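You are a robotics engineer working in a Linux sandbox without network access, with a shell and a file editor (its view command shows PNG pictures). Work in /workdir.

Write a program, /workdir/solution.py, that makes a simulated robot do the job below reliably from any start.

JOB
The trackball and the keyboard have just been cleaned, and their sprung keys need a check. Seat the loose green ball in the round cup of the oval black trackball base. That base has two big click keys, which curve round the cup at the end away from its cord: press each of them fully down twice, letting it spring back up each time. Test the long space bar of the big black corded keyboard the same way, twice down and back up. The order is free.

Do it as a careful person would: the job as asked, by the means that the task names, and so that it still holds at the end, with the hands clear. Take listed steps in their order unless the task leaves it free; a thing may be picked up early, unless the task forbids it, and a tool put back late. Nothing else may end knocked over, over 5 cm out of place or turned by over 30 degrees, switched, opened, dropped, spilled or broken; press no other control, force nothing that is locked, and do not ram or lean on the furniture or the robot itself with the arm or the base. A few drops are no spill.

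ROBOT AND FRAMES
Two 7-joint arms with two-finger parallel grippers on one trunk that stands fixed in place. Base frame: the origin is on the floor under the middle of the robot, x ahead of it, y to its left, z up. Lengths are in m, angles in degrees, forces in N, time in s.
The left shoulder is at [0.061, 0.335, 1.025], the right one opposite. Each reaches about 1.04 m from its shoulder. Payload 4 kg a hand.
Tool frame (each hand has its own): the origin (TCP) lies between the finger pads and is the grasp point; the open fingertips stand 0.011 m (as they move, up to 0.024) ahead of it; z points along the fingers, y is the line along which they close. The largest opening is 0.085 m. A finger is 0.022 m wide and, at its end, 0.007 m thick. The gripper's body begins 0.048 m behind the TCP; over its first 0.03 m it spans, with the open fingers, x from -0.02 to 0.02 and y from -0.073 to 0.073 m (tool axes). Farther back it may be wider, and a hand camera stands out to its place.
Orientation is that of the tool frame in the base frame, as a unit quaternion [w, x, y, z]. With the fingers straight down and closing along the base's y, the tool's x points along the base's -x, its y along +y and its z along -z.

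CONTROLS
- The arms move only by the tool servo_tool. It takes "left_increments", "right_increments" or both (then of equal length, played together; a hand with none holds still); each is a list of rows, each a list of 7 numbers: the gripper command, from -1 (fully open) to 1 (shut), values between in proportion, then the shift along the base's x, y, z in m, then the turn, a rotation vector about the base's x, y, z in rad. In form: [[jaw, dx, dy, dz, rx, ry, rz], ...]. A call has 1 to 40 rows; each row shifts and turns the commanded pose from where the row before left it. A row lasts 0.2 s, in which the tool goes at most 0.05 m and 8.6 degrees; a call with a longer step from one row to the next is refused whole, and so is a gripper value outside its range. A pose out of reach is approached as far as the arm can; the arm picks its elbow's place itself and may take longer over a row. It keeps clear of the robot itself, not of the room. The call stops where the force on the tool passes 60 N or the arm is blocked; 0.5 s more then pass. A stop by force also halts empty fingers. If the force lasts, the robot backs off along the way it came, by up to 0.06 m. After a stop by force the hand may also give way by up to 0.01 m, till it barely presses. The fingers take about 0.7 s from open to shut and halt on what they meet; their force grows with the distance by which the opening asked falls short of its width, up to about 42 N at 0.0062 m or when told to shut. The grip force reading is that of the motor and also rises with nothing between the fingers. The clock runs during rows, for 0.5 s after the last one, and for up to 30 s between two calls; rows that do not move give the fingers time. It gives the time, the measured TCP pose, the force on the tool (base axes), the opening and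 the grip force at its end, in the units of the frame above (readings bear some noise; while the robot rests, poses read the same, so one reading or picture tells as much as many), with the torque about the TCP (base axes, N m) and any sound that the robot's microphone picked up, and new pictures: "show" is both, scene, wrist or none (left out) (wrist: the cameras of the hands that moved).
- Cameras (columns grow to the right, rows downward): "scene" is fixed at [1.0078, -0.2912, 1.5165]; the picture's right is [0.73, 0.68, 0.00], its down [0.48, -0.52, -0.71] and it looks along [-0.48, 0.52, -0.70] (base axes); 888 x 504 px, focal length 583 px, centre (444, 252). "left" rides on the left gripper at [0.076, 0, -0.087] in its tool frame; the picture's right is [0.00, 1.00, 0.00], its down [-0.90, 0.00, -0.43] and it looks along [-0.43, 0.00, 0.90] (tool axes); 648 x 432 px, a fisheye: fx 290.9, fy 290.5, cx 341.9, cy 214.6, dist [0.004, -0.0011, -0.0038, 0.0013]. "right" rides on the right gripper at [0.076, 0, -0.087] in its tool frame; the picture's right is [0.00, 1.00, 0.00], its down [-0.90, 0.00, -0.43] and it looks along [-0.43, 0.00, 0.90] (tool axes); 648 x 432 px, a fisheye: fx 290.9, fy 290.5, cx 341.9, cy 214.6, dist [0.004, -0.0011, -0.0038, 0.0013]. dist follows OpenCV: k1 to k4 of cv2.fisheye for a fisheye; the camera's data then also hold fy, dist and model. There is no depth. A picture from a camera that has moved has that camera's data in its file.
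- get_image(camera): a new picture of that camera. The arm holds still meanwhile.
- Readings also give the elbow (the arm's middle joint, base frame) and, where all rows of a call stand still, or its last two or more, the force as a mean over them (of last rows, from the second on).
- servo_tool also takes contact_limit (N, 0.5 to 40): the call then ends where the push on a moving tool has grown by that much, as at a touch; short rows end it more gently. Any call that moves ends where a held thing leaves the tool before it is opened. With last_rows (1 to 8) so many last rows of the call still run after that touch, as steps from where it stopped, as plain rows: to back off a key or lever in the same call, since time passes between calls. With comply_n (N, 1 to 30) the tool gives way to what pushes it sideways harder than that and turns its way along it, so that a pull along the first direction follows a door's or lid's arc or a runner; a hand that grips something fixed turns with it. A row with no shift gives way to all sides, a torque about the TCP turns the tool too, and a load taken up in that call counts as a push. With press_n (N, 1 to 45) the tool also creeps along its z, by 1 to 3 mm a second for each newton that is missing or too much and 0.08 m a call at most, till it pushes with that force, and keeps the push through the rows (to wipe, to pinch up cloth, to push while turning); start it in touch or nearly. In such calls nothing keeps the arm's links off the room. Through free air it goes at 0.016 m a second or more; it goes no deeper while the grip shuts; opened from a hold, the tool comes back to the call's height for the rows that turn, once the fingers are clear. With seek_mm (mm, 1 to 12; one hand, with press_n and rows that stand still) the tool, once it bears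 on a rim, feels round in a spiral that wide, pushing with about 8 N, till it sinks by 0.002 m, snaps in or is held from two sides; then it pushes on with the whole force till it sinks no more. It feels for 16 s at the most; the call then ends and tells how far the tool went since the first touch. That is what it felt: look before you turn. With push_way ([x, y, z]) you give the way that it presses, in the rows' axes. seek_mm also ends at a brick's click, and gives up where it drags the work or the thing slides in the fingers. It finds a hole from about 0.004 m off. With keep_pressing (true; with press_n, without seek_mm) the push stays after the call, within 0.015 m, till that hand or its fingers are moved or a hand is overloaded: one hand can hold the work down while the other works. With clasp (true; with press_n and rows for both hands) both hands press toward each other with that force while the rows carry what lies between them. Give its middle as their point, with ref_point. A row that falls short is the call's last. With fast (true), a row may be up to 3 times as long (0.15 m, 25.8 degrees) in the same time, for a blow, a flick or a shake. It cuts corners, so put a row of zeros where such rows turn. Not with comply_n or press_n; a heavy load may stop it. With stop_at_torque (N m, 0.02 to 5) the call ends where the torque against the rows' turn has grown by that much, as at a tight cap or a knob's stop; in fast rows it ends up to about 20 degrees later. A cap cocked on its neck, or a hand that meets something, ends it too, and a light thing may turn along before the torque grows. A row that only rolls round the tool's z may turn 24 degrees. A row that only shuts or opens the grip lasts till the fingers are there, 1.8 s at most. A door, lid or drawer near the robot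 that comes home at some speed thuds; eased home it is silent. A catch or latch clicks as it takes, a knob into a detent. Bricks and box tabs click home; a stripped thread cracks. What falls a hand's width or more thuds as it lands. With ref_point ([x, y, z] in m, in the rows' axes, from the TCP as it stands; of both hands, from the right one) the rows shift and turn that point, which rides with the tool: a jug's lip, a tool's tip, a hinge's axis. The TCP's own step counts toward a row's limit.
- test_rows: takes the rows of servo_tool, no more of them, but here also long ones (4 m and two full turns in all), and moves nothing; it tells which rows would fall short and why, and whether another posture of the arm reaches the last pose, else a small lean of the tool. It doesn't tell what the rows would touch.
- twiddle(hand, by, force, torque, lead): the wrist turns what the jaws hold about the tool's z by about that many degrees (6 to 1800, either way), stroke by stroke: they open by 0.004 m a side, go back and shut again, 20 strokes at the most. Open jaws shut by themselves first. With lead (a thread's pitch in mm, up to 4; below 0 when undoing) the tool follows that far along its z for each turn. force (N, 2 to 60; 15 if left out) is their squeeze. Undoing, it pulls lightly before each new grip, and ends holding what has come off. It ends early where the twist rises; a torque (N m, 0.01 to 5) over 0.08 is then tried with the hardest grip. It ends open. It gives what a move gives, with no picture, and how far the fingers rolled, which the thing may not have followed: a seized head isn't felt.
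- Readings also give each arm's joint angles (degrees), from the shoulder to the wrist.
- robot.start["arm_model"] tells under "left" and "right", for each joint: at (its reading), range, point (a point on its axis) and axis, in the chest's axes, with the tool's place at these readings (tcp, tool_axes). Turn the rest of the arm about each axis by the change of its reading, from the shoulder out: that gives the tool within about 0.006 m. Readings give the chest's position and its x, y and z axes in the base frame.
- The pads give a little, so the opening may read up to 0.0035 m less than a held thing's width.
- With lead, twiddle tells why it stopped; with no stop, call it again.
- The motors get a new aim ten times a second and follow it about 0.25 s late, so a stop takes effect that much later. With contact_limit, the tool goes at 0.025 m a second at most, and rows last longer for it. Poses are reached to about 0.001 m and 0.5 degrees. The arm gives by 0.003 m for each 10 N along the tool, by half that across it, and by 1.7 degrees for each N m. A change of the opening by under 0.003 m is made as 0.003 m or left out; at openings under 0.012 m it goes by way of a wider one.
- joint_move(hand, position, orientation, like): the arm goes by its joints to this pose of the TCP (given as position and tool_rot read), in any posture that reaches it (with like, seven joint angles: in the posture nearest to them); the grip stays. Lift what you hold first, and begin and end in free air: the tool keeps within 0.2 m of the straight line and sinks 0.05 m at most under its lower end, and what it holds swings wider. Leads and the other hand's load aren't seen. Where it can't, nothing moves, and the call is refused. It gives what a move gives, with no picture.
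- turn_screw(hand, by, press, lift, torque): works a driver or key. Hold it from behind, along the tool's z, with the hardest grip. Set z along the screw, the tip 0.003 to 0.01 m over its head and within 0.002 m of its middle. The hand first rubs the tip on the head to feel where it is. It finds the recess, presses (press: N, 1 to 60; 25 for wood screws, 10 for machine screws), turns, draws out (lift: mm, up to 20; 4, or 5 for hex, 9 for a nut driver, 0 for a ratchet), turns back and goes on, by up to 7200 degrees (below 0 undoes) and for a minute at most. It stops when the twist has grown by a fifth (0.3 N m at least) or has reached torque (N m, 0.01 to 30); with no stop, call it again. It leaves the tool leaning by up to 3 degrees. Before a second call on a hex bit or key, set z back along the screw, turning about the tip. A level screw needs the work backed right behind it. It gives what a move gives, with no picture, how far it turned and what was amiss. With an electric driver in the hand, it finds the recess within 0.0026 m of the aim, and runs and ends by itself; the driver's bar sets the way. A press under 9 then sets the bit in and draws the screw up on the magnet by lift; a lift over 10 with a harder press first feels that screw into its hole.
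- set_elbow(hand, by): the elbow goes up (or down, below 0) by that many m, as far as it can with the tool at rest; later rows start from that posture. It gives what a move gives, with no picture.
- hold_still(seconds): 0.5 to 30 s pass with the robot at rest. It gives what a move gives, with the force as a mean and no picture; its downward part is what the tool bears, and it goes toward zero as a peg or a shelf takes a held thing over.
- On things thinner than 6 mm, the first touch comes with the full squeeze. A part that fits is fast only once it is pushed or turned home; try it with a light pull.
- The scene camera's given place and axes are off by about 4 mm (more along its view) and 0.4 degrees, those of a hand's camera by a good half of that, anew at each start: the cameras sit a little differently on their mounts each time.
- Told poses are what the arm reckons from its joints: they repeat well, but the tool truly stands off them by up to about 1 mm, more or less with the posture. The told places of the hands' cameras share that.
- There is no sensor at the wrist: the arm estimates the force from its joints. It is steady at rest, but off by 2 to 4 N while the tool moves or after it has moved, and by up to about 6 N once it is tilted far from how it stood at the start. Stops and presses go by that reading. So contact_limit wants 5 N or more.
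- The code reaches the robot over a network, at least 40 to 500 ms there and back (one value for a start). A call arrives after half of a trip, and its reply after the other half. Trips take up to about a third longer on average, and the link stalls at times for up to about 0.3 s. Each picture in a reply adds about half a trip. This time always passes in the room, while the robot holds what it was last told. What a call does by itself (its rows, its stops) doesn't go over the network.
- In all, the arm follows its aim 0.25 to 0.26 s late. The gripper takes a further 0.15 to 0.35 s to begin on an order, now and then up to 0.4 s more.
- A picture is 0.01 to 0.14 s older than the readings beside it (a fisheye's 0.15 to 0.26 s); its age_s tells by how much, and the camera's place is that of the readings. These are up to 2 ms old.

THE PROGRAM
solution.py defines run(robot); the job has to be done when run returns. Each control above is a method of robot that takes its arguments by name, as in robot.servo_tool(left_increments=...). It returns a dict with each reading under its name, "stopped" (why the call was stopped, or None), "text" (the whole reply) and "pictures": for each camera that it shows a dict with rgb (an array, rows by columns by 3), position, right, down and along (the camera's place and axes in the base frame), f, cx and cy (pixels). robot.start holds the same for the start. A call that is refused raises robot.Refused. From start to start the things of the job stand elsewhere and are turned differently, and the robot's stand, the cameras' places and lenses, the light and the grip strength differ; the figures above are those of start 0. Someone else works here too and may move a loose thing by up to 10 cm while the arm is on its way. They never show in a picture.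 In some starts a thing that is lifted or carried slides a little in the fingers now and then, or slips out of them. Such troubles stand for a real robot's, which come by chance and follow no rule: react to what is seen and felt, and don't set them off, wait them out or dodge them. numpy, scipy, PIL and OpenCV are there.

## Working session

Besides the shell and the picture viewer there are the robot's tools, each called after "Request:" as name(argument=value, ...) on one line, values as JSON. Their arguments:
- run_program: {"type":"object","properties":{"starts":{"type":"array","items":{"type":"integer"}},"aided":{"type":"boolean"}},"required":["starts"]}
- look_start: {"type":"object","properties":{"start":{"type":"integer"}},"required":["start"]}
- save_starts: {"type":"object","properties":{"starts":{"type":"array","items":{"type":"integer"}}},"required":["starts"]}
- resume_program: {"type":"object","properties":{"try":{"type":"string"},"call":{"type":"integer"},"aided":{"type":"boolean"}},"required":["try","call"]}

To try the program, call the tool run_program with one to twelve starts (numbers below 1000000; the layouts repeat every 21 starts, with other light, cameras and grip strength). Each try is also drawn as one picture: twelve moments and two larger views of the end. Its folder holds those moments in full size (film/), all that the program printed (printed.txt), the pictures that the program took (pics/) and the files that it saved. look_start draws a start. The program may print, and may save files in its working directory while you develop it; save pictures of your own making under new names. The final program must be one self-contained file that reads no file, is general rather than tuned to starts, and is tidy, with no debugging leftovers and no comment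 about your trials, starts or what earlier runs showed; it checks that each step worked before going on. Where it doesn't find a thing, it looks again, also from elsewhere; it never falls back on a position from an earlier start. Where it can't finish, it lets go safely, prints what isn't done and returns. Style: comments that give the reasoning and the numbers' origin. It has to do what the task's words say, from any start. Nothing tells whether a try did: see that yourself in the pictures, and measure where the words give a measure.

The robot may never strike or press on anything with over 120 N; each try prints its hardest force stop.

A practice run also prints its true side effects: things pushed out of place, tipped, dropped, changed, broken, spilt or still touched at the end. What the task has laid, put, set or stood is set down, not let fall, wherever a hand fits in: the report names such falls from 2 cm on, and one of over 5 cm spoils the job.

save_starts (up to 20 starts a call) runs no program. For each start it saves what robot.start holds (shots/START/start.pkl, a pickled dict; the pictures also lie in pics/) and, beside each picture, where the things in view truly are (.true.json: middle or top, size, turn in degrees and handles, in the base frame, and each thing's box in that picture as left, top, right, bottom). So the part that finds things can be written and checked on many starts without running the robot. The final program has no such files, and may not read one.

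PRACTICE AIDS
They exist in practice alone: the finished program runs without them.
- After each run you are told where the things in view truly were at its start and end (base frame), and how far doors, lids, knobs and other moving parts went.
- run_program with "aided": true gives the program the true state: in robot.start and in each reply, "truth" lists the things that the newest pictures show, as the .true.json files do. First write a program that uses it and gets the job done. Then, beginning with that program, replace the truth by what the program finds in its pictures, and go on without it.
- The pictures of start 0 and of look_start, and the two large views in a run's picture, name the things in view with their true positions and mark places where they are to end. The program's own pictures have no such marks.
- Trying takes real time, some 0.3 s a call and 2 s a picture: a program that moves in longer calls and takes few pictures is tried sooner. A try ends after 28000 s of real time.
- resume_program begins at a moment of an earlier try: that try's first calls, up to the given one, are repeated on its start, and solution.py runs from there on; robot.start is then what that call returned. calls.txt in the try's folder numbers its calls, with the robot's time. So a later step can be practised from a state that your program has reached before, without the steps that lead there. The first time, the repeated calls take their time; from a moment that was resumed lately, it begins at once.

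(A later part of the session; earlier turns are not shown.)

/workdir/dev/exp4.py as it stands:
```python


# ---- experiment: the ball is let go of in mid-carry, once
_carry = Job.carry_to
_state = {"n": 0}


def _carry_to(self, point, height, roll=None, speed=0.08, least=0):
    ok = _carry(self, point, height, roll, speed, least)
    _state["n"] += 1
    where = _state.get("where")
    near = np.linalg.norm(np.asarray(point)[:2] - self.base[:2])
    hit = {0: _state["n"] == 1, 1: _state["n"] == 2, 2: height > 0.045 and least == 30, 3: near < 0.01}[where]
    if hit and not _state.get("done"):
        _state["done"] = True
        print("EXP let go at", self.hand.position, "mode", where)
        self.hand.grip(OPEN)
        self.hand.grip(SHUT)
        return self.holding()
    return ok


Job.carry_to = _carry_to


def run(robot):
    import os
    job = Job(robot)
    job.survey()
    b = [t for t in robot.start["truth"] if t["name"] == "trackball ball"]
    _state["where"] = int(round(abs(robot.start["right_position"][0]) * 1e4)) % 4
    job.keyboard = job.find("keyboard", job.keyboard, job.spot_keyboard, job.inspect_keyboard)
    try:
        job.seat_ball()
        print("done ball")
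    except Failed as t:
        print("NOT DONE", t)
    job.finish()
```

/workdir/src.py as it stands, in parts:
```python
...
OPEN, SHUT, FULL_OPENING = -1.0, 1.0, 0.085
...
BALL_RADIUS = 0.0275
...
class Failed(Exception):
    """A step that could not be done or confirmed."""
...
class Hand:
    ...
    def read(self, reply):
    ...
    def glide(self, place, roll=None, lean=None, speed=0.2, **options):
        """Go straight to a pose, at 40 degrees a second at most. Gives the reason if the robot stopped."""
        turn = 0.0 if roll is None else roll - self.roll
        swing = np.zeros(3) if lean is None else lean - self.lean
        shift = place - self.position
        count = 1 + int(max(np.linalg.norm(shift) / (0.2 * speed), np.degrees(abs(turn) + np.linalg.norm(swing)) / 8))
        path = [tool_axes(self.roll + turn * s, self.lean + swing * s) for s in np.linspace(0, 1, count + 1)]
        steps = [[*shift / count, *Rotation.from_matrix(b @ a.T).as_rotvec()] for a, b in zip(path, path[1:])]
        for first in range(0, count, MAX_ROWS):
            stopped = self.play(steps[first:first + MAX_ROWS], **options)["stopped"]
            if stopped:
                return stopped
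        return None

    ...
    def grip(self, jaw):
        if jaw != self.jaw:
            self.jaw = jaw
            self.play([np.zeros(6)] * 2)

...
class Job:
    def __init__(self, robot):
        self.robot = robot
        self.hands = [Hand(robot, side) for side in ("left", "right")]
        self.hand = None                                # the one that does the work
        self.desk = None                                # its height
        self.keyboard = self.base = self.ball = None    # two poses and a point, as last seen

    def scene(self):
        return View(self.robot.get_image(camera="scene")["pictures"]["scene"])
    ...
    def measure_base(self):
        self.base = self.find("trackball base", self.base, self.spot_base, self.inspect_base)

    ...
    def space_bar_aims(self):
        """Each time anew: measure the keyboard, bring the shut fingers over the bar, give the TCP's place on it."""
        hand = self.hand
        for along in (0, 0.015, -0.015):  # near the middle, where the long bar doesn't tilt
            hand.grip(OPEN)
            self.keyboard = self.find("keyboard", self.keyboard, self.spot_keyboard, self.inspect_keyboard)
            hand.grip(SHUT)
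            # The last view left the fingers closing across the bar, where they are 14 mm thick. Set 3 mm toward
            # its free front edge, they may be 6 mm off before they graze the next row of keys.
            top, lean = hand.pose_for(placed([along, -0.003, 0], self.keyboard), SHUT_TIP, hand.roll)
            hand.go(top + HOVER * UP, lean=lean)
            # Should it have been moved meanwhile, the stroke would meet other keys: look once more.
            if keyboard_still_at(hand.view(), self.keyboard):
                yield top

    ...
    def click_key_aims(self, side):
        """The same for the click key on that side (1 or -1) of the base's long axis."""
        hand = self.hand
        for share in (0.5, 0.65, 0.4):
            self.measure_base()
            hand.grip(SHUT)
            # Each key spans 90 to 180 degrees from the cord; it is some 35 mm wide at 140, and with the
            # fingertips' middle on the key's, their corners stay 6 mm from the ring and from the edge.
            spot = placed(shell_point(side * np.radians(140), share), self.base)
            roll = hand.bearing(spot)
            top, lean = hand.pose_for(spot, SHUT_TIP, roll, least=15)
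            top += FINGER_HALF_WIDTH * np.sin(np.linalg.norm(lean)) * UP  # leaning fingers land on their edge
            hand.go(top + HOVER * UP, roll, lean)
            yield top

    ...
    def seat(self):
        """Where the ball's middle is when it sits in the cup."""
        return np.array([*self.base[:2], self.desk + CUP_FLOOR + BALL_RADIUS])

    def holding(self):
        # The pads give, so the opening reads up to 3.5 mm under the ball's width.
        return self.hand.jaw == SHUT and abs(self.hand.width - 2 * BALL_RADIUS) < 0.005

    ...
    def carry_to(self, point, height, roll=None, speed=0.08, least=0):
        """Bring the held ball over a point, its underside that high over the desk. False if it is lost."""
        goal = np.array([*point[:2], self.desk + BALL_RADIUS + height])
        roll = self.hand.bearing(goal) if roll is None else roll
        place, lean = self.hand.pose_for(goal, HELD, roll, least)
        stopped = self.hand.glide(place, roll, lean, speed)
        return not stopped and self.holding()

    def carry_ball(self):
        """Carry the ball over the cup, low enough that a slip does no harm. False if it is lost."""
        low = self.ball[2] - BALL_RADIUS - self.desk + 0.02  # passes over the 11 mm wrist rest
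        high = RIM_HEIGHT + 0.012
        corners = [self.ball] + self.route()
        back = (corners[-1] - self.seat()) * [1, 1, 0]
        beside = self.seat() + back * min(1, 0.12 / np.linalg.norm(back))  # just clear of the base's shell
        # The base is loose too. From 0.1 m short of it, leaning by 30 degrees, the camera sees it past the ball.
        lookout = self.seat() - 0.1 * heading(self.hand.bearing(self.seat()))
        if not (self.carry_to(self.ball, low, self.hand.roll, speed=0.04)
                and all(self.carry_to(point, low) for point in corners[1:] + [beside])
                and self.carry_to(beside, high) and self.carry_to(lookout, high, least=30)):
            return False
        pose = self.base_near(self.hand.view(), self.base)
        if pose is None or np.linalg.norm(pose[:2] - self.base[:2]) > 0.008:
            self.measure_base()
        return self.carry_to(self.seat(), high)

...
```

Request:
run_program(starts=[1,16,24,7,12,27], aided=true)

```text
start 1: the program ran to its end; ended at 51 s after 26 calls; force stops 0; side effects: none; picture: runs/024_start1/film.png
truly, at the start (base frame, m): trackball ball middle [0.469, 0.304, 0.791], turned 76.0 degrees; trackball cup top [0.888, 0.137, 0.775], turned -45.0 degrees; right click key middle [0.877, 0.091, 0.783], slid to -0.0 (shut 0.0, open 0.001); left click key middle [0.841, 0.138, 0.783], slid to -0.0 (shut 0.0, open 0.001); space key middle [0.487, 0.395, 0.788], slid to -0.0 (shut 0.0, open 0.004); f-three key middle [0.528, 0.497, 0.793], slid to -0.0 (shut 0.0, open 0.004); f-two key middle [0.515, 0.511, 0.793], slid to -0.0 (shut 0.0, open 0.004); f-four key middle [0.542, 0.483, 0.793], slid to -0.0 (shut 0.0, open 0.004); f-one key middle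 [0.502, 0.525, 0.793], slid to -0.0 (shut 0.0, open 0.004); f-five key middle [0.561, 0.462, 0.793], slid to -0.0 (shut 0.0, open 0.004); four key middle [0.511, 0.48, 0.792], slid to -0.0 (shut 0.0, open 0.004); three key middle [0.498, 0.494, 0.792], slid to -0.0 (shut 0.0, open 0.004); five key middle [0.524, 0.467, 0.792], slid to -0.0 (shut 0.0, open 0.004); two key middle [0.485, 0.508, 0.792], slid to -0.0 (shut 0.0, open 0.004); escape key middle [0.476, 0.552, 0.793], slid to -0.0 (shut 0.0, open 0.004); f-six key middle [0.574, 0.449, 0.793], slid to -0.0 (shut 0.0, open 0.004)
truly, at the end (base frame, m): trackball ball middle [0.468, 0.306, 0.791], turned 75.0 degrees; trackball cup top [0.888, 0.137, 0.775], turned -45.0 degrees; right click key middle [0.877, 0.091, 0.783], slid to -0.0 (shut 0.0, open 0.001); left click key middle [0.841, 0.138, 0.783], slid to -0.0 (shut 0.0, open 0.001); space key middle [0.487, 0.395, 0.788], slid to -0.0 (shut 0.0, open 0.004); control key middle [0.405, 0.481, 0.788], slid to -0.0 (shut 0.0, open 0.004); shift key middle [0.425, 0.488, 0.789], slid to -0.0 (shut 0.0, open 0.004); system key middle [0.421, 0.464, 0.788], slid to -0.0 (shut 0.0, open 0.004); caps key middle [0.436, 0.504, 0.79], slid to -0.0 (shut 0.0, open 0.004); alt key middle [0.438, 0.447, 0.788], slid to -0.0 (shut 0.0, open 0.004); tab key middle [0.448, 0.519, 0.791], slid to -0.0 (shut 0.0, open 0.004); letter z key middle [0.447, 0.465, 0.789], slid to -0.0 (shut 0.0, open 0.004); letter a key middle [0.454, 0.485, 0.79], slid to -0.0 (shut 0.0, open 0.004); backtick key middle [0.459, 0.536, 0.792], slid to -0.0 (shut 0.0, open 0.004); letter q key middle [0.464, 0.502, 0.791], slid to -0.0 (shut 0.0, open 0.004); letter x key middle [0.46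, 0.451, 0.789], slid to -0.0 (shut 0.0, open 0.004)
truly, parts that move: right click key slides from 0 (shut) to 1 (open) mm: -0 at the start, -0 to -0 on the way, -0 at the end; left click key slides from 0 (shut) to 1 (open) mm: -0 at the start, -0 to -0 on the way, -0 at the end; space key slides from 0 (shut) to 4 (open) mm: -0 at the start, -0 to -0 on the way, -0 at the end; f-three key slides from 0 (shut) to 4 (open) mm: -0 at the start, -0 to -0 on the way, -0 at the end; f-two key slides from 0 (shut) to 4 (open) mm: -0 at the start, -0 to -0 on the way, -0 at the end; f-four key slides from 0 (shut) to 4 (open) mm: -0 at the start, -0 to -0 on the way, -0 at the end; f-one key slides from 0 (shut) to 4 (open) mm: -0 at the start, -0 to -0 on the way, -0 at the end; f-five key slides from 0 (shut) to 4 (open) mm: -0 at the start, -0 to -0 on the way, -0 at the end
EXP let go at [0.4692 0.305  0.8239] mode 0
NOT DONE the left hand was stopped in row 2 (left hand): the held thing left the tool; the commanded pose is now the measured one

start 16: the program ran to its end; ended at 103 s after 56 calls; force stops 0; side effects: none; picture: runs/024_start16/film.png
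truly, at the start (base frame, m): trackball ball middle [0.499, -0.166, 0.791], turned -68.0 degrees; trackball cup top [0.674, -0.532, 0.775], turned -90.0 degrees; right click key middle [0.635, -0.556, 0.783], slid to -0.0 (shut 0.0, open 0.001); left click key middle [0.642, -0.498, 0.783], slid to -0.0 (shut 0.0, open 0.001); space key middle [0.574, -0.065, 0.788], slid to -0.0 (shut 0.0, open 0.004); alt key middle [0.575, 0.006, 0.788], slid to -0.0 (shut 0.0, open 0.004); system key middle [0.576, 0.03, 0.788], slid to -0.0 (shut 0.0, open 0.004); wrist rest middle [0.533, -0.516, 0.769], turned -97.0 degrees; letter v key middle [0.593, -0.044, 0.789], slid to -0.0 (shut 0.0, open 0.004); letter c key middle [0.594, -0.025, 0.789], slid to -0.0 (shut 0.0, open 0.004); letter b key middle [0.593, -0.063, 0.789], slid to -0.0 (shut 0.0, open 0.004); letter x key middle [0.594, -0.006, 0.789], slid to -0.0 (shut 0.0, open 0.004); control key middle [0.577, 0.054, 0.788], slid to -0.0 (shut 0.0, open 0.004); letter n key middle [0.592, -0.082, 0.789], slid to -0.0 (shut 0.0, open 0.004); second alt key middle [0.572, -0.137, 0.788], slid to -0.0 (shut 0.0, open 0.004); letter z key middle [0.595, 0.013, 0.789], slid to -0.0 (shut 0.0, open 0.004)
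truly, at the end (base frame, m): trackball ball middle [0.673, -0.532, 0.802], turned 133.0 degrees; trackball cup top [0.674, -0.532, 0.775], turned -90.0 degrees; right click key middle [0.635, -0.556, 0.783], slid to -0.0 (shut 0.0, open 0.001); left click key middle [0.642, -0.498, 0.783], slid to -0.0 (shut 0.0, open 0.001); space key middle [0.574, -0.065, 0.788], slid to -0.0 (shut 0.0, open 0.004); memory key middle [0.428, 0.504, 0.721], slid to -0.0 (shut 0.0, open 0.001); preset four key middle [0.428, 0.519, 0.721], slid to -0.0 (shut 0.0, open 0.001); preset three key middle [0.428, 0.535, 0.721], slid to -0.0 (shut 0.0, open 0.001); wrist rest middle [0.533, -0.52, 0.769], turned -97.0 degrees; preset two key middle [0.428, 0.55, 0.721], slid to -0.0 (shut 0.0, open 0.001); preset one key middle [0.428, 0.566, 0.721], slid to -0.0 (shut 0.0, open 0.001); desk down key middle [0.428, 0.581, 0.721], slid to -0.0 (shut 0.0, open 0.001); desk up key middle [0.428, 0.597, 0.721], slid to -0.0 (shut 0.0, open 0.001); silver laptop lid middle [0.096, -0.782, 0.877], turned to 106.0 degrees (shut 0.0, open 125.0); keypad enter key middle [0.576, -0.354, 0.788], slid to -0.0 (shut 0.0, open 0.004)
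truly, parts that move: right click key slides from 0 (shut) to 1 (open) mm: -0 at the start, -0 to -0 on the way, -0 at the end; left click key slides from 0 (shut) to 1 (open) mm: -0 at the start, -0 to -0 on the way, -0 at the end; space key slides from 0 (shut) to 4 (open) mm: -0 at the start, -0 to -0 on the way, -0 at the end; alt key slides from 0 (shut) to 4 (open) mm: -0 at the start, -0 to -0 on the way, -0 at the end; system key slides from 0 (shut) to 4 (open) mm: -0 at the start, -0 to -0 on the way, -0 at the end; letter v key slides from 0 (shut) to 4 (open) mm: -0 at the start, -0 to -0 on the way, -0 at the end; letter c key slides from 0 (shut) to 4 (open) mm: -0 at the start, -0 to -0 on the way, -0 at the end; letter b key slides from 0 (shut) to 4 (open) mm: -0 at the start, -0 to -0 on the way, -0 at the end
EXP let go at [ 0.4994 -0.4108  0.8175] mode 1
done ball

start 24: the program ran to its end; ended at 70 s after 39 calls; force stops 0; side effects: none; picture: runs/024_start24/film.png
truly, at the start (base frame, m): trackball ball middle [0.51, 0.327, 0.791], turned -50.0 degrees; trackball cup top [0.923, 0.172, 0.775], turned -45.0 degrees; right click key middle [0.913, 0.127, 0.783], slid to -0.0 (shut 0.0, open 0.001); left click key middle [0.877, 0.173, 0.783], slid to -0.0 (shut 0.0, open 0.001); space key middle [0.522, 0.43, 0.788], slid to -0.0 (shut 0.0, open 0.004); letter n key middle [0.548, 0.431, 0.789], slid to -0.0 (shut 0.0, open 0.004); letter m key middle [0.561, 0.418, 0.789], slid to -0.0 (shut 0.0, open 0.004); letter b key middle [0.534, 0.445, 0.789], slid to -0.0 (shut 0.0, open 0.004); second alt key middle [0.571, 0.379, 0.788], slid to -0.0 (shut 0.0, open 0.004); comma key middle [0.574, 0.404, 0.789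], slid to -0.0 (shut 0.0, open 0.004); letter v key middle [0.521, 0.459, 0.789], slid to -0.0 (shut 0.0, open 0.004); letter j key middle [0.568, 0.438, 0.79], slid to -0.0 (shut 0.0, open 0.004); letter h key middle [0.555, 0.452, 0.79], slid to -0.0 (shut 0.0, open 0.004); dot key middle [0.587, 0.39, 0.789], slid to -0.0 (shut 0.0, open 0.004); letter k key middle [0.581, 0.424, 0.79], slid to -0.0 (shut 0.0, open 0.004); letter g key middle [0.542, 0.465, 0.79], slid to -0.0 (shut 0.0, open 0.004)
truly, at the end (base frame, m): trackball ball middle [0.931, 0.17, 0.802], turned -98.0 degrees; trackball cup top [0.93, 0.17, 0.775], turned -40.0 degrees; right click key middle [0.924, 0.124, 0.783], slid to -0.0 (shut 0.0, open 0.001); left click key middle [0.884, 0.167, 0.783], slid to -0.0 (shut 0.0, open 0.001); space key middle [0.522, 0.43, 0.788], slid to -0.0 (shut 0.0, open 0.004); control key middle [0.44, 0.517, 0.788], slid to -0.0 (shut 0.0, open 0.004); system key middle [0.457, 0.499, 0.788], slid to -0.0 (shut 0.0, open 0.004); shift key middle [0.461, 0.523, 0.789], slid to -0.0 (shut 0.0, open 0.004); alt key middle [0.473, 0.482, 0.788], slid to -0.0 (shut 0.0, open 0.004); caps key middle [0.471, 0.54, 0.79], slid to -0.0 (shut 0.0, open 0.004); letter z key middle [0.482, 0.501, 0.789], slid to -0.0 (shut 0.0, open 0.004); letter a key middle [0.489, 0.521, 0.79], slid to -0.0 (shut 0.0, open 0.004); tab key middle [0.483, 0.555, 0.791], slid to -0.0 (shut 0.0, open 0.004); letter x key middle [0.495, 0.487, 0.789], slid to -0.0 (shut 0.0, open 0.004); letter s key middle [0.502, 0.507, 0.79], slid to -0.0 (shut 0.0, open 0.004); letter q key middle [0.5, 0.537, 0.791], slid to -0.0 (shut 0.0, open 0.004)
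truly, parts that move: right click key slides from 0 (shut) to 1 (open) mm: -0 at the start, -0 to -0 on the way, -0 at the end; left click key slides from 0 (shut) to 1 (open) mm: -0 at the start, -0 to -0 on the way, -0 at the end; space key slides from 0 (shut) to 4 (open) mm: -0 at the start, -0 to -0 on the way, -0 at the end; letter n key slides from 0 (shut) to 4 (open) mm: -0 at the start, -0 to -0 on the way, -0 at the end; letter m key slides from 0 (shut) to 4 (open) mm: -0 at the start, -0 to -0 on the way, -0 at the end; letter b key slides from 0 (shut) to 4 (open) mm: -0 at the start, -0 to -0 on the way, -0 at the end; second alt key slides from 0 (shut) to 4 (open) mm: -0 at the start, -0 to -0 on the way, -0 at the end; comma key slides from 0 (shut) to 4 (open) mm: -0 at the start, -0 to -0 on the way, -0 at the end
EXP let go at [0.7176 0.1344 0.8182] mode 1
done ball

start 7: the program ran to its end; ended at 90 s after 53 calls; force stops 0; side effects: none; picture: runs/024_start7/film.png
truly, at the start (base frame, m): trackball ball middle [0.502, 0.323, 0.791], turned 29.0 degrees; trackball cup top [0.923, 0.172, 0.775], turned -45.0 degrees; right click key middle [0.913, 0.127, 0.783], slid to -0.0 (shut 0.0, open 0.001); left click key middle [0.877, 0.173, 0.783], slid to -0.0 (shut 0.0, open 0.001); space key middle [0.522, 0.43, 0.788], slid to -0.0 (shut 0.0, open 0.004); alt key middle [0.473, 0.482, 0.788], slid to -0.0 (shut 0.0, open 0.004); letter v key middle [0.521, 0.459, 0.789], slid to -0.0 (shut 0.0, open 0.004); letter b key middle [0.534, 0.445, 0.789], slid to -0.0 (shut 0.0, open 0.004); letter c key middle [0.508, 0.473, 0.789], slid to -0.0 (shut 0.0, open 0.004); letter n key middle [0.548, 0.431, 0.789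], slid to -0.0 (shut 0.0, open 0.004); system key middle [0.457, 0.5, 0.788], slid to -0.0 (shut 0.0, open 0.004); letter x key middle [0.495, 0.487, 0.789], slid to -0.0 (shut 0.0, open 0.004); letter m key middle [0.561, 0.418, 0.789], slid to -0.0 (shut 0.0, open 0.004); second alt key middle [0.571, 0.379, 0.788], slid to -0.0 (shut 0.0, open 0.004); letter z key middle [0.482, 0.501, 0.789], slid to -0.0 (shut 0.0, open 0.004); comma key middle [0.574, 0.404, 0.789], slid to -0.0 (shut 0.0, open 0.004)
truly, at the end (base frame, m): trackball ball middle [0.922, 0.172, 0.802], turned 30.0 degrees; trackball cup top [0.923, 0.172, 0.775], turned -45.0 degrees; right click key middle [0.913, 0.127, 0.783], slid to -0.0 (shut 0.0, open 0.001); left click key middle [0.877, 0.173, 0.783], slid to -0.0 (shut 0.0, open 0.001); space key middle [0.522, 0.43, 0.788], slid to -0.0 (shut 0.0, open 0.004); control key middle [0.44, 0.517, 0.788], slid to -0.0 (shut 0.0, open 0.004); system key middle [0.457, 0.5, 0.788], slid to -0.0 (shut 0.0, open 0.004); shift key middle [0.461, 0.523, 0.789], slid to -0.0 (shut 0.0, open 0.004); alt key middle [0.473, 0.482, 0.788], slid to -0.0 (shut 0.0, open 0.004); caps key middle [0.471, 0.54, 0.79], slid to -0.0 (shut 0.0, open 0.004); letter z key middle [0.482, 0.501, 0.789], slid to -0.0 (shut 0.0, open 0.004); letter a key middle [0.489, 0.521, 0.79], slid to -0.0 (shut 0.0, open 0.004); letter x key middle [0.495, 0.487, 0.789], slid to -0.0 (shut 0.0, open 0.004); tab key middle [0.483, 0.555, 0.791], slid to -0.0 (shut 0.0, open 0.004); letter s key middle [0.502, 0.507, 0.79], slid to -0.0 (shut 0.0, open 0.004); letter q key middle [0.5, 0.537, 0.791], slid to -0.0 (shut 0.0, open 0.004)
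truly, parts that move: right click key slides from 0 (shut) to 1 (open) mm: -0 at the start, -0 to -0 on the way, -0 at the end; left click key slides from 0 (shut) to 1 (open) mm: -0 at the start, -0 to -0 on the way, -0 at the end; space key slides from 0 (shut) to 4 (open) mm: -0 at the start, -0 to -0 on the way, -0 at the end; alt key slides from 0 (shut) to 4 (open) mm: -0 at the start, -0 to -0 on the way, -0 at the end; letter v key slides from 0 (shut) to 4 (open) mm: -0 at the start, -0 to -0 on the way, -0 at the end; letter b key slides from 0 (shut) to 4 (open) mm: -0 at the start, -0 to -0 on the way, -0 at the end; letter c key slides from 0 (shut) to 4 (open) mm: -0 at the start, -0 to -0 on the way, -0 at the end; letter n key slides from 0 (shut) to 4 (open) mm: -0 at the start, -0 to -0 on the way, -0 at the end
EXP let go at [0.8168 0.1861 0.8467] mode 2
done ball

start 12: the program ran to its end; ended at 69 s after 33 calls; force stops 0; side effects: none; picture: runs/024_start12/film.png
truly, at the start (base frame, m): trackball ball middle [0.568, 0.129, 0.791], turned 100.0 degrees; trackball cup top [0.674, -0.532, 0.775], turned -90.0 degrees; right click key middle [0.635, -0.556, 0.783], slid to -0.0 (shut 0.0, open 0.001); left click key middle [0.642, -0.498, 0.783], slid to -0.0 (shut 0.0, open 0.001); space key middle [0.574, -0.065, 0.788], slid to -0.0 (shut 0.0, open 0.004); alt key middle [0.575, 0.006, 0.788], slid to -0.0 (shut 0.0, open 0.004); system key middle [0.576, 0.03, 0.788], slid to -0.0 (shut 0.0, open 0.004); letter v key middle [0.593, -0.044, 0.789], slid to -0.0 (shut 0.0, open 0.004); letter c key middle [0.594, -0.025, 0.789], slid to -0.0 (shut 0.0, open 0.004); control key middle [0.577, 0.054, 0.788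], slid to -0.0 (shut 0.0, open 0.004); letter b key middle [0.593, -0.063, 0.789], slid to -0.0 (shut 0.0, open 0.004); letter x key middle [0.594, -0.006, 0.789], slid to -0.0 (shut 0.0, open 0.004); letter n key middle [0.592, -0.082, 0.789], slid to -0.0 (shut 0.0, open 0.004); letter z key middle [0.595, 0.013, 0.789], slid to -0.0 (shut 0.0, open 0.004); second alt key middle [0.572, -0.137, 0.788], slid to -0.0 (shut 0.0, open 0.004); letter m key middle [0.592, -0.101, 0.789], slid to -0.0 (shut 0.0, open 0.004)
truly, at the end (base frame, m): trackball ball middle [0.673, -0.531, 0.802], turned 16.0 degrees; trackball cup top [0.674, -0.531, 0.775], turned -90.0 degrees; right click key middle [0.635, -0.556, 0.783], slid to -0.0 (shut 0.0, open 0.001); left click key middle [0.642, -0.498, 0.783], slid to -0.0 (shut 0.0, open 0.001); space key middle [0.574, -0.065, 0.788], slid to -0.0 (shut 0.0, open 0.004); memory key middle [0.428, 0.504, 0.721], slid to -0.0 (shut 0.0, open 0.001); preset four key middle [0.428, 0.519, 0.721], slid to -0.0 (shut 0.0, open 0.001); wrist rest middle [0.533, -0.516, 0.769], turned -97.0 degrees; preset three key middle [0.428, 0.535, 0.721], slid to -0.0 (shut 0.0, open 0.001); preset two key middle [0.428, 0.55, 0.721], slid to -0.0 (shut 0.0, open 0.001); preset one key middle [0.428, 0.566, 0.721], slid to -0.0 (shut 0.0, open 0.001); desk down key middle [0.428, 0.581, 0.721], slid to -0.0 (shut 0.0, open 0.001); desk up key middle [0.428, 0.597, 0.721], slid to -0.0 (shut 0.0, open 0.001); silver laptop lid middle [0.096, -0.782, 0.877], turned to 106.0 degrees (shut 0.0, open 125.0); keypad enter key middle [0.576, -0.354, 0.788], slid to -0.0 (shut 0.0, open 0.004)
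truly, parts that move: right click key slides from 0 (shut) to 1 (open) mm: -0 at the start, -0 to -0 on the way, -0 at the end; left click key slides from 0 (shut) to 1 (open) mm: -0 at the start, -0 to -0 on the way, -0 at the end; space key slides from 0 (shut) to 4 (open) mm: -0 at the start, -0 to -0 on the way, -0 at the end; alt key slides from 0 (shut) to 4 (open) mm: -0 at the start, -0 to -0 on the way, -0 at the end; system key slides from 0 (shut) to 4 (open) mm: -0 at the start, -0 to -0 on the way, -0 at the end; letter v key slides from 0 (shut) to 4 (open) mm: -0 at the start, -0 to -0 on the way, -0 at the end; letter c key slides from 0 (shut) to 4 (open) mm: -0 at the start, -0 to -0 on the way, -0 at the end; control key slides from 0 (shut) to 4 (open) mm: -0 at the start, -0 to -0 on the way, -0 at the end
EXP let go at [ 0.672  -0.5289  0.8484] mode 3
NOT DONE the right hand was stopped in row 1 (right hand): the held thing left the tool; the commanded pose is now the measured one

start 27: the program ran to its end; ended at 64 s after 29 calls; force stops 0; side effects: none; picture: runs/024_start27/film.png
truly, at the start (base frame, m): trackball ball middle [0.492, -0.135, 0.791], turned 124.0 degrees; trackball cup top [0.674, -0.531, 0.775], turned -90.0 degrees; right click key middle [0.635, -0.556, 0.783], slid to -0.0 (shut 0.0, open 0.001); left click key middle [0.642, -0.498, 0.783], slid to -0.0 (shut 0.0, open 0.001); space key middle [0.574, -0.065, 0.788], slid to -0.0 (shut 0.0, open 0.004); second alt key middle [0.572, -0.137, 0.788], slid to -0.0 (shut 0.0, open 0.004); letter m key middle [0.592, -0.101, 0.789], slid to -0.0 (shut 0.0, open 0.004); comma key middle [0.591, -0.12, 0.789], slid to -0.0 (shut 0.0,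 open 0.004); letter n key middle [0.592, -0.082, 0.789], slid to -0.0 (shut 0.0, open 0.004); dot key middle [0.591, -0.139, 0.789], slid to -0.0 (shut 0.0, open 0.004); letter b key middle [0.593, -0.063, 0.789], slid to -0.0 (shut 0.0, open 0.004); function key middle [0.571, -0.16, 0.788], slid to -0.0 (shut 0.0, open 0.004); letter k key middle [0.611, -0.111, 0.79], slid to -0.0 (shut 0.0, open 0.004); letter j key middle [0.611, -0.092, 0.79], slid to -0.0 (shut 0.0, open 0.004); letter l key middle [0.61, -0.13, 0.79], slid to -0.0 (shut 0.0, open 0.004); letter h key middle [0.612, -0.073, 0.79], slid to -0.0 (shut 0.0, open 0.004)
truly, at the end (base frame, m): trackball ball middle [0.569, -0.507, 0.802], turned 78.0 degrees; trackball cup top [0.674, -0.531, 0.775], turned -90.0 degrees; right click key middle [0.635, -0.556, 0.783], slid to -0.0 (shut 0.0, open 0.001); left click key middle [0.642, -0.498, 0.783], slid to -0.0 (shut 0.0, open 0.001); space key middle [0.574, -0.065, 0.788], slid to -0.0 (shut 0.0, open 0.004); memory key middle [0.428, 0.504, 0.721], slid to -0.0 (shut 0.0, open 0.001); preset four key middle [0.428, 0.519, 0.721], slid to -0.0 (shut 0.0, open 0.001); wrist rest middle [0.533, -0.516, 0.769], turned -97.0 degrees; preset three key middle [0.428, 0.535, 0.721], slid to -0.0 (shut 0.0, open 0.001); preset two key middle [0.428, 0.55, 0.721], slid to -0.0 (shut 0.0, open 0.001); preset one key middle [0.428, 0.566, 0.721], slid to -0.0 (shut 0.0, open 0.001); desk down key middle [0.428, 0.581, 0.721], slid to -0.0 (shut 0.0, open 0.001); desk up key middle [0.428, 0.597, 0.721], slid to -0.0 (shut 0.0, open 0.001); silver laptop lid middle [0.096, -0.782, 0.877], turned to 106.0 degrees (shut 0.0, open 125.0); keypad enter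 key middle [0.576, -0.353, 0.788], slid to -0.0 (shut 0.0, open 0.004); keypad dot key middle [0.566, -0.334, 0.788], slid to -0.0 (shut 0.0, open 0.004)
truly, parts that move: right click key slides from 0 (shut) to 1 (open) mm: -0 at the start, -0 to -0 on the way, -0 at the end; left click key slides from 0 (shut) to 1 (open) mm: -0 at the start, -0 to -0 on the way, -0 at the end; space key slides from 0 (shut) to 4 (open) mm: -0 at the start, -0 to -0 on the way, -0 at the end; second alt key slides from 0 (shut) to 4 (open) mm: -0 at the start, -0 to -0 on the way, -0 at the end; letter m key slides from 0 (shut) to 4 (open) mm: -0 at the start, -0 to -0 on the way, -0 at the end; comma key slides from 0 (shut) to 4 (open) mm: -0 at the start, -0 to -0 on the way, -0 at the end; letter n key slides from 0 (shut) to 4 (open) mm: -0 at the start, -0 to -0 on the way, -0 at the end; dot key slides from 0 (shut) to 4 (open) mm: -0 at the start, -0 to -0 on the way, -0 at the end
EXP let go at [ 0.5672 -0.5053  0.8413] mode 2
NOT DONE the right hand was stopped in row 1 (right hand): the held thing left the tool; the commanded pose is now the measured one
```

```bash
cd /workdir; sed -n '/EXP let go/,$p' runs/024_start24/log.txt | cut -c1-230; echo; sed -n '/EXP let go/,$p' runs/024_start1/log.txt | cut -c1-230 | head -20
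```

```text
EXP let go at [0.7176 0.1344 0.8182] mode 1
DBG 22 servo 45.3 l [0.717  0.1345 0.8187] 0.0851 [-0.7, 1.4, -0.1] [14 65 -7 39  7 76 -2]  
DBG    truth ball [0.716, 0.135, 0.791]
DBG    truth ball None
DBG 23 servo 47.3 l [0.7169 0.1345 0.8186] 0.0525 [-0.6, 1.2, 0.0] [14 65 -7 39  7 76 -2]  
DBG    truth ball [0.716, 0.135, 0.791]
DBG    truth ball None
DBG 24 servo 49.1 l [0.808  0.1495 0.818 ] 0.0525 [-4.4, 2.1, 1.3] [12 67 -7 37  7 62 -2]  
DBG    truth ball [0.813, 0.149, 0.791]
DBG    truth ball None
DBG 25 servo 50.0 l [0.8091 0.148  0.847 ] 0.0525 [-0.9, 1.6, -2.4] [12 64 -7 38  7 62 -2]  
DBG    truth ball [0.815, 0.147, 0.82]
DBG    truth ball None
DBG 26 servo 51.1 l [0.8265 0.1857 0.8442] 0.0525 [-0.9, 0.3, -0.5] [ 8 56 -6 63  8 31 -4]  
DBG    truth ball [0.839, 0.184, 0.82]
DBG    truth ball None
DBG 28 get_image {'camera': 'left'} None 
DBG    truth ball [0.839, 0.185, 0.82]
DBG    truth ball None
DBG base [0.931  0.1685 0.7631 0.7697] 0.2540315143155499 0.514435398826063
DBG 29 servo 55.2 l [0.9244 0.1672 0.846 ] 0.0525 [-1.2, 1.0, -0.4] [ 9 69 -6 37  7 37 -3]  
DBG    truth ball [0.939, 0.165, 0.823]
DBG    truth ball None
DBG 30 servo 56.6 l [0.9236 0.1678 0.8394] 0.0525 [-3.2, 0.6, 1.1] [ 9 69 -6 37  7 37 -2] stopped in row 3 (left hand): the force on the tool changed by as much as was asked; the commanded pose now li 
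DBG    truth ball [0.938, 0.166, 0.817]
DBG    truth ball None
DBG 31 servo 58.0 l [0.9229 0.1682 0.8386] 0.0525 [-2.9, 0.8, 1.2] [ 9 69 -6 37  7 37 -2] stopped in row 4 (left hand): the force on the tool changed by as much as was asked; the commanded pose now li 
DBG    truth ball [0.938, 0.166, 0.816]
DBG    truth ball None
DBG set down [0.9229 0.1682 0.8386]
DBG 32 servo 59.5 l [0.9236 0.1676 0.8409] 0.0525 [-1.5, 0.5, -0.4] [ 9 69 -6 37  7 37 -2]  
DBG    truth ball [0.938, 0.165, 0.818]
DBG    truth ball None
DBG 33 servo 60.9 l [0.924  0.1675 0.8411] 0.0672 [-1.1, 0.7, -0.1] [ 9 70 -6 36  7 39 -2]  
DBG    truth ball [0.931, 0.17, 0.802]
DBG    truth ball None
DBG 34 servo 61.6 l [0.9241 0.168  0.8718] 0.0672 [-1.1, 0.9, -0.7] [ 9 68 -6 33  7 43 -2]  
DBG    truth ball [0.931, 0.17, 0.802]
DBG    truth ball None
DBG 35 servo 63.7 l [0.9242 0.1679 0.872 ] 0.0851 [-1.3, 0.7, 0.1] [ 9 68 -6 35  7 42 -2]  
DBG    truth ball [0.931, 0.17, 0.802]
DBG    truth ball None
DBG 36 servo 64.7 l [0.8624 0.1789 0.9044] 0.0851 [-0.6, -0.6, -0.4] [ 9 61 -6 39  6 53 -2]  
DBG    truth ball [0.931, 0.17, 0.802]
DBG    truth ball None
DBG 38 get_image {'camera': 'left'} None 
DBG    truth ball [0.931, 0.17, 0.802]
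DBG    truth ball None
DBG base [0.9327 0.1697 0.7631 0.7544] 0.2707847149957848 0.5162722342396274
DBG seated [0.0016 0.0025 0.0081] [-0.0009 -0.001   0.0385]
done ball
DBG 39 servo 70.0 l [0.3113 0.485  1.1256] 0.0851 [1.4, 1.7, -0.3] [-23  -3   8  95   0  88   1]  
DBG    truth ball [0.931, 0.17, 0.802]
DBG    truth ball None

EXP let go at [0.4692 0.305  0.8239] mode 0
DBG 21 servo 41.7 l [0.4693 0.3049 0.8241] 0.0853 [-0.3, -1.0, -1.0] [ 11  32  11 111 -10  38 -20]  
DBG    truth ball [0.469, 0.304, 0.791]
DBG    truth ball None
DBG 22 servo 43.8 l [0.4706 0.3047 0.8287] 0.0418 [-1.8, -0.1, 9.7] [ 11  31  11 111 -10  39 -20]  
DBG    truth ball [0.47, 0.304, 0.791]
DBG    truth ball None
DBG lost
DBG 23 servo 44.8 l [0.4696 0.3055 0.8673] 0.0 [-2.0, 0.8, -0.4] [ 12  27  12 109  -8  45 -22] stopped in row 2 (left hand): the held thing left the tool; the commanded pose is now the measured one 
DBG    truth ball [0.468, 0.306, 0.791]
DBG    truth ball None
NOT DONE the left hand was stopped in row 2 (left hand): the held thing left the tool; the commanded pose is now the measured one
DBG 24 servo 45.6 l [0.4692 0.3053 0.8793] 0.0 [0.3, -0.5, 0.6] [ 12  26  13 108  -8  47 -22]  
DBG    truth ball [0.468, 0.306, 0.791]
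DBG    truth ball None
DBG 25 servo 47.5 l [0.4693 0.3054 0.8791] 0.0853 [0.3, -0.5, 0.5] [ 12  26  13 108  -8  47 -22]  
DBG    truth ball [0.468, 0.306, 0.791]
DBG    truth ball None
DBG 26 servo 50.7 l [0.3107 0.485  1.1245] 0.085 [-0.3, -0.7, 0.1] [ -1  -4  28  95   2  88 -32]  
DBG    truth ball [0.468, 0.306, 0.791]
```

```bash
cd /workdir; sed -n '/EXP let go/,$p' runs/024_start16/log.txt | cut -c1-200
```

```text
EXP let go at [ 0.4994 -0.4108  0.8175] mode 1
DBG 22 servo 49.6 r [ 0.4995 -0.4109  0.8178] 0.0851 [-2.2, -0.3, -0.4] [-28  39 -27 103  25  44 -21]  
DBG    truth ball [0.498, -0.411, 0.791]
DBG    truth ball None
DBG 23 servo 51.8 r [ 0.4995 -0.4109  0.818 ] 0.0525 [-2.2, -0.5, -0.4] [-28  39 -27 103  25  44 -22]  
DBG    truth ball [0.498, -0.411, 0.791]
DBG    truth ball None
DBG 24 servo 54.0 r [ 0.5704 -0.4574  0.8185] 0.0 [0.7, -1.8, 0.1] [-30  46 -27  87  24  52 -18] stopped in row 6 (right hand): the held thing left the tool; the commanded pose is now the measured one
DBG    truth ball [0.502, -0.333, 0.791]
DBG    truth ball None
DBG lost
DBG 25 servo 55.1 r [ 0.5703 -0.4567  0.8724] 0.0 [-0.6, -0.3, -0.6] [-30  42 -28  84  22  59 -16]  
DBG    truth ball [0.469, -0.203, 0.791]
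DBG    truth ball None
DBG 26 servo 57.0 r [ 0.5706 -0.4567  0.8723] 0.0851 [-0.7, 0.0, -0.3] [-30  42 -28  84  22  59 -16]  
DBG    truth ball [0.468, -0.199, 0.791]
DBG    truth ball None
DBG 27 servo 58.3 r [ 0.5649 -0.4573  0.9329] 0.0851 [-0.5, -0.4, -0.7] [-31  37 -29  80  19  68 -14]  
DBG    truth ball [0.468, -0.199, 0.791]
DBG    truth ball None
DBG 29 get_image {'camera': 'right'} None 
DBG    truth ball [0.468, -0.199, 0.791]
DBG    truth ball None
DBG 30 servo 62.1 r [ 0.47   -0.1981  0.8528] 0.0851 [0.0, -2.0, 0.2] [ -6  36 -36 104  28  49 -25]  
DBG    truth ball [0.468, -0.199, 0.791]
DBG    truth ball None
DBG 32 get_image {'camera': 'right'} None 
DBG    truth ball [0.468, -0.199, 0.791]
DBG    truth ball None
DBG ball [ 0.4707 -0.1983  0.7901] [ 0.4693 -0.1983  0.7901]
DBG 33 servo 66.7 r [ 0.4688 -0.1979  0.7979] 0.0851 [0.0, -0.2, -1.0] [ -3  41 -31 108  32  40 -28]  
DBG    truth ball [0.468, -0.199, 0.791]
DBG    truth ball None
DBG 34 servo 69.1 r [ 0.4691 -0.1982  0.7986] 0.0548 [0.7, -0.7, -1.2] [ -4  41 -32 108  32  40 -28]  
DBG    truth ball [0.468, -0.198, 0.791]
DBG    truth ball None
DBG 35 servo 70.5 r [ 0.4694 -0.198   0.818 ] 0.0548 [0.8, 0.2, -1.3] [ -5  39 -34 107  31  44 -28]  
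DBG    truth ball [0.468, -0.198, 0.811]
DBG    truth ball None
DBG 36 servo 74.0 r [ 0.4995 -0.4115  0.8169] 0.0548 [1.0, -0.3, -1.0] [-29  39 -28 104  25  43 -21]  
DBG    truth ball [0.499, -0.411, 0.81]
DBG    truth ball None
DBG 37 servo 75.9 r [ 0.5701 -0.4568  0.8182] 0.0548 [-0.6, -1.1, -1.2] [-30  46 -27  87  25  53 -19]  
DBG    truth ball [0.569, -0.457, 0.811]
DBG    truth ball None
DBG 38 servo 77.0 r [ 0.5695 -0.458   0.8468] 0.0548 [-0.2, 0.4, -1.2] [-30  44 -28  86  23  56 -17]  
DBG    truth ball [0.569, -0.458, 0.839]
DBG    truth ball None
DBG 39 servo 78.7 r [ 0.5709 -0.4942  0.8447] 0.0548 [0.2, 0.8, -1.4] [-21  32  -3 117  42   1 -40]  
DBG    truth ball [0.574, -0.495, 0.838]
DBG    truth ball None
DBG 41 get_image {'camera': 'right'} None 
DBG    truth ball [0.573, -0.495, 0.837]
DBG    truth ball None
DBG base [ 0.6739 -0.532   0.7626  6.1745] 0.3115905874330631 0.6661289398207937
DBG 42 servo 82.1 r [ 0.5705 -0.4944  0.8728] 0.0548 [0.6, 0.2, -2.6] [-27  29 -12 116  41   8 -38]  
DBG    truth ball [0.573, -0.495, 0.866]
DBG    truth ball None
DBG 43 servo 83.5 r [ 0.6281 -0.5124  0.914 ] 0.0548 [0.9, 0.2, -1.7] [-32  38 -24  84  21  48 -15]  
DBG    truth ball [0.629, -0.513, 0.906]
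DBG    truth ball None
DBG 45 get_image {'camera': 'right'} None 
DBG    truth ball [0.629, -0.513, 0.907]
DBG    truth ball None
DBG base [ 0.6744 -0.532   0.7626  6.1681] 0.2814231766982915 0.4774594282252488
DBG 46 servo 87.9 r [ 0.6744 -0.5317  0.8465] 0.0548 [0.0, 0.9, 0.5] [-27  58 -22  53  20  72  -9]  
DBG    truth ball [0.674, -0.532, 0.839]
DBG    truth ball None
DBG 47 servo 89.2 r [ 0.674  -0.5324  0.8339] 0.0548 [0.2, 1.3, 0.1] [-27  59 -22  53  19  71  -9]  
DBG    truth ball [0.673, -0.532, 0.826]
DBG    truth ball None
DBG place [ 0.6744 -0.532   0.8091]
DBG 48 servo 92.3 r [ 0.6744 -0.5325  0.8172] 0.0548 [-0.4, 0.9, 1.2] [-27  60 -21  54  19  69 -10] stopped in row 12 (right hand): the force on the tool changed by as much as was asked; the commanded
DBG    truth ball [0.673, -0.532, 0.81]
DBG    truth ball None
DBG set down [ 0.6744 -0.5325  0.8172]
DBG 49 servo 93.3 r [ 0.6742 -0.5326  0.8175] 0.0548 [0.3, 0.2, -0.4] [-27  60 -22  54  19  69  -9]  
DBG    truth ball [0.673, -0.532, 0.81]
DBG    truth ball None
DBG 50 servo 94.8 r [ 0.6741 -0.5326  0.8185] 0.0673 [0.3, 0.1, 0.6] [-27  60 -22  54  19  69  -9]  
DBG    truth ball [0.673, -0.532, 0.802]
DBG    truth ball None
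DBG 51 servo 95.9 r [ 0.6739 -0.5322  0.8726] 0.0673 [0.3, -0.5, -1.3] [-26  57 -22  50  18  76  -8]  
DBG    truth ball [0.673, -0.532, 0.802]
DBG    truth ball None
DBG 52 servo 97.4 r [ 0.674  -0.5324  0.8727] 0.0851 [0.4, -0.4, -0.9] [-26  57 -22  50  18  76  -8]  
DBG    truth ball [0.673, -0.532, 0.802]
DBG    truth ball None
DBG 53 servo 98.8 r [ 0.6332 -0.5189  0.9145] 0.0851 [-0.8, 0.1, -0.7] [-34  39 -27  82  24  49 -17]  
DBG    truth ball [0.673, -0.532, 0.802]
DBG    truth ball None
DBG 55 get_image {'camera': 'right'} None 
DBG    truth ball [0.673, -0.532, 0.802]
DBG    truth ball None
DBG base [ 0.6751 -0.5325  0.7626  6.1645] 0.32807156059013376 0.685856056787843
DBG seated [-0.0006  0.0005  0.0055] [-0.0015  0.0012  0.0385]
done ball
DBG 56 servo 103.1 r [ 0.309  -0.4854  1.1262] 0.0851 [-0.1, 1.1, -1.8] [-57  -3 -23  94  -1  88   3]  
DBG    truth ball [0.673, -0.532, 0.802]
DBG    truth ball None
DBG    truth silver laptop lid 106.0
```

```bash
cd /workdir; python3 - <<'EOF'
s=open('src.py').read()
def rep(a,b):
    global s
    assert s.count(a)==1,(s.count(a),a)
    s=s.replace(a,b)
rep('''            if stopped:
                raise Failed(f"the {self.side} hand was {stopped}")
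''','''            if stopped and "left the tool" not in stopped:  # that is no obstacle; who carries checks the grip
                raise Failed(f"the {self.side} hand was {stopped}")
''')
rep('''        self.keyboard = self.base = self.ball = None    # two poses and a point, as last seen
''','''        self.keyboard = self.base = self.ball = None    # two poses and a point, as last seen
        self.grasp_width = None                         # the opening that the freshly taken ball left
''')
rep('''        hand.grip(SHUT)
        return self.holding()
''','''        hand.grip(SHUT)
        self.grasp_width = hand.width
        return self.holding()
''')
rep('''        """Bring the held ball over a point, its underside that high over the desk. False if it is lost."""''',
'''        """Bring the held ball over a point, its underside that high over the desk. False unless it is still firm."""''')
rep('''        return not stopped and self.holding()
''','''        # The pads are flat, so the opening shrinks only once the ball has slid down to hang from their ends.
        return not stopped and self.hand.width > self.grasp_width - 0.001
''')
rep('''        """Carry the ball over the cup, low enough that a slip does no harm. False if it is lost."""
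        low = self.ball[2] - BALL_RADIUS - self.desk + 0.02  # passes over the 11 mm wrist rest
''','''        """Carry the ball over the cup, low enough that a slip does no harm. False if it has to be taken anew."""
        # It may slide by 12 mm before the opening tells, and even then passes over the 11 mm wrist rest.
        low = self.ball[2] - BALL_RADIUS - self.desk + 0.024
''')
rep('''            self.measure_base()
        return self.carry_to(self.seat(), high)
''','''            self.measure_base()
        return self.carry_to(self.seat(), high) or self.holding()  # over the cup, any hold will do
''')
open('src.py','w').write(s)
EOF
grep -h "DBG [0-9]* servo" runs/018_start*/log.txt | awk '{print}' | grep -oE "\] 0\.05[0-9]+" | sort | uniq -c
for d in runs/018_start14 runs/017_start18 runs/018_start35; do echo $d; grep -oE "\] 0\.05[0-9]+" $d/log.txt | tr '\n' ' '; echo; done
cat src.py dev/exp4.py dev/tail.py > solution.py
```

```text
     84 ] 0.0547
     32 ] 0.0548
     10 ] 0.0549
runs/018_start14
] 0.0548 ] 0.0548 ] 0.0548 ] 0.0548 ] 0.0548 ] 0.0548 ] 0.0548 ] 0.0548 ] 0.0548 ] 0.0548 ] 0.0548 ] 0.0548 
runs/017_start18
] 0.0548 ] 0.0548 ] 0.0548 ] 0.0548 ] 0.0548 ] 0.0548 ] 0.0548 ] 0.0548 ] 0.0548 ] 0.0548 
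runs/018_start35
] 0.0548 ] 0.0548 ] 0.0548 ] 0.0548 ] 0.0548 ] 0.0548 ] 0.0548 ] 0.0548 ] 0.0548 ] 0.0548 
```

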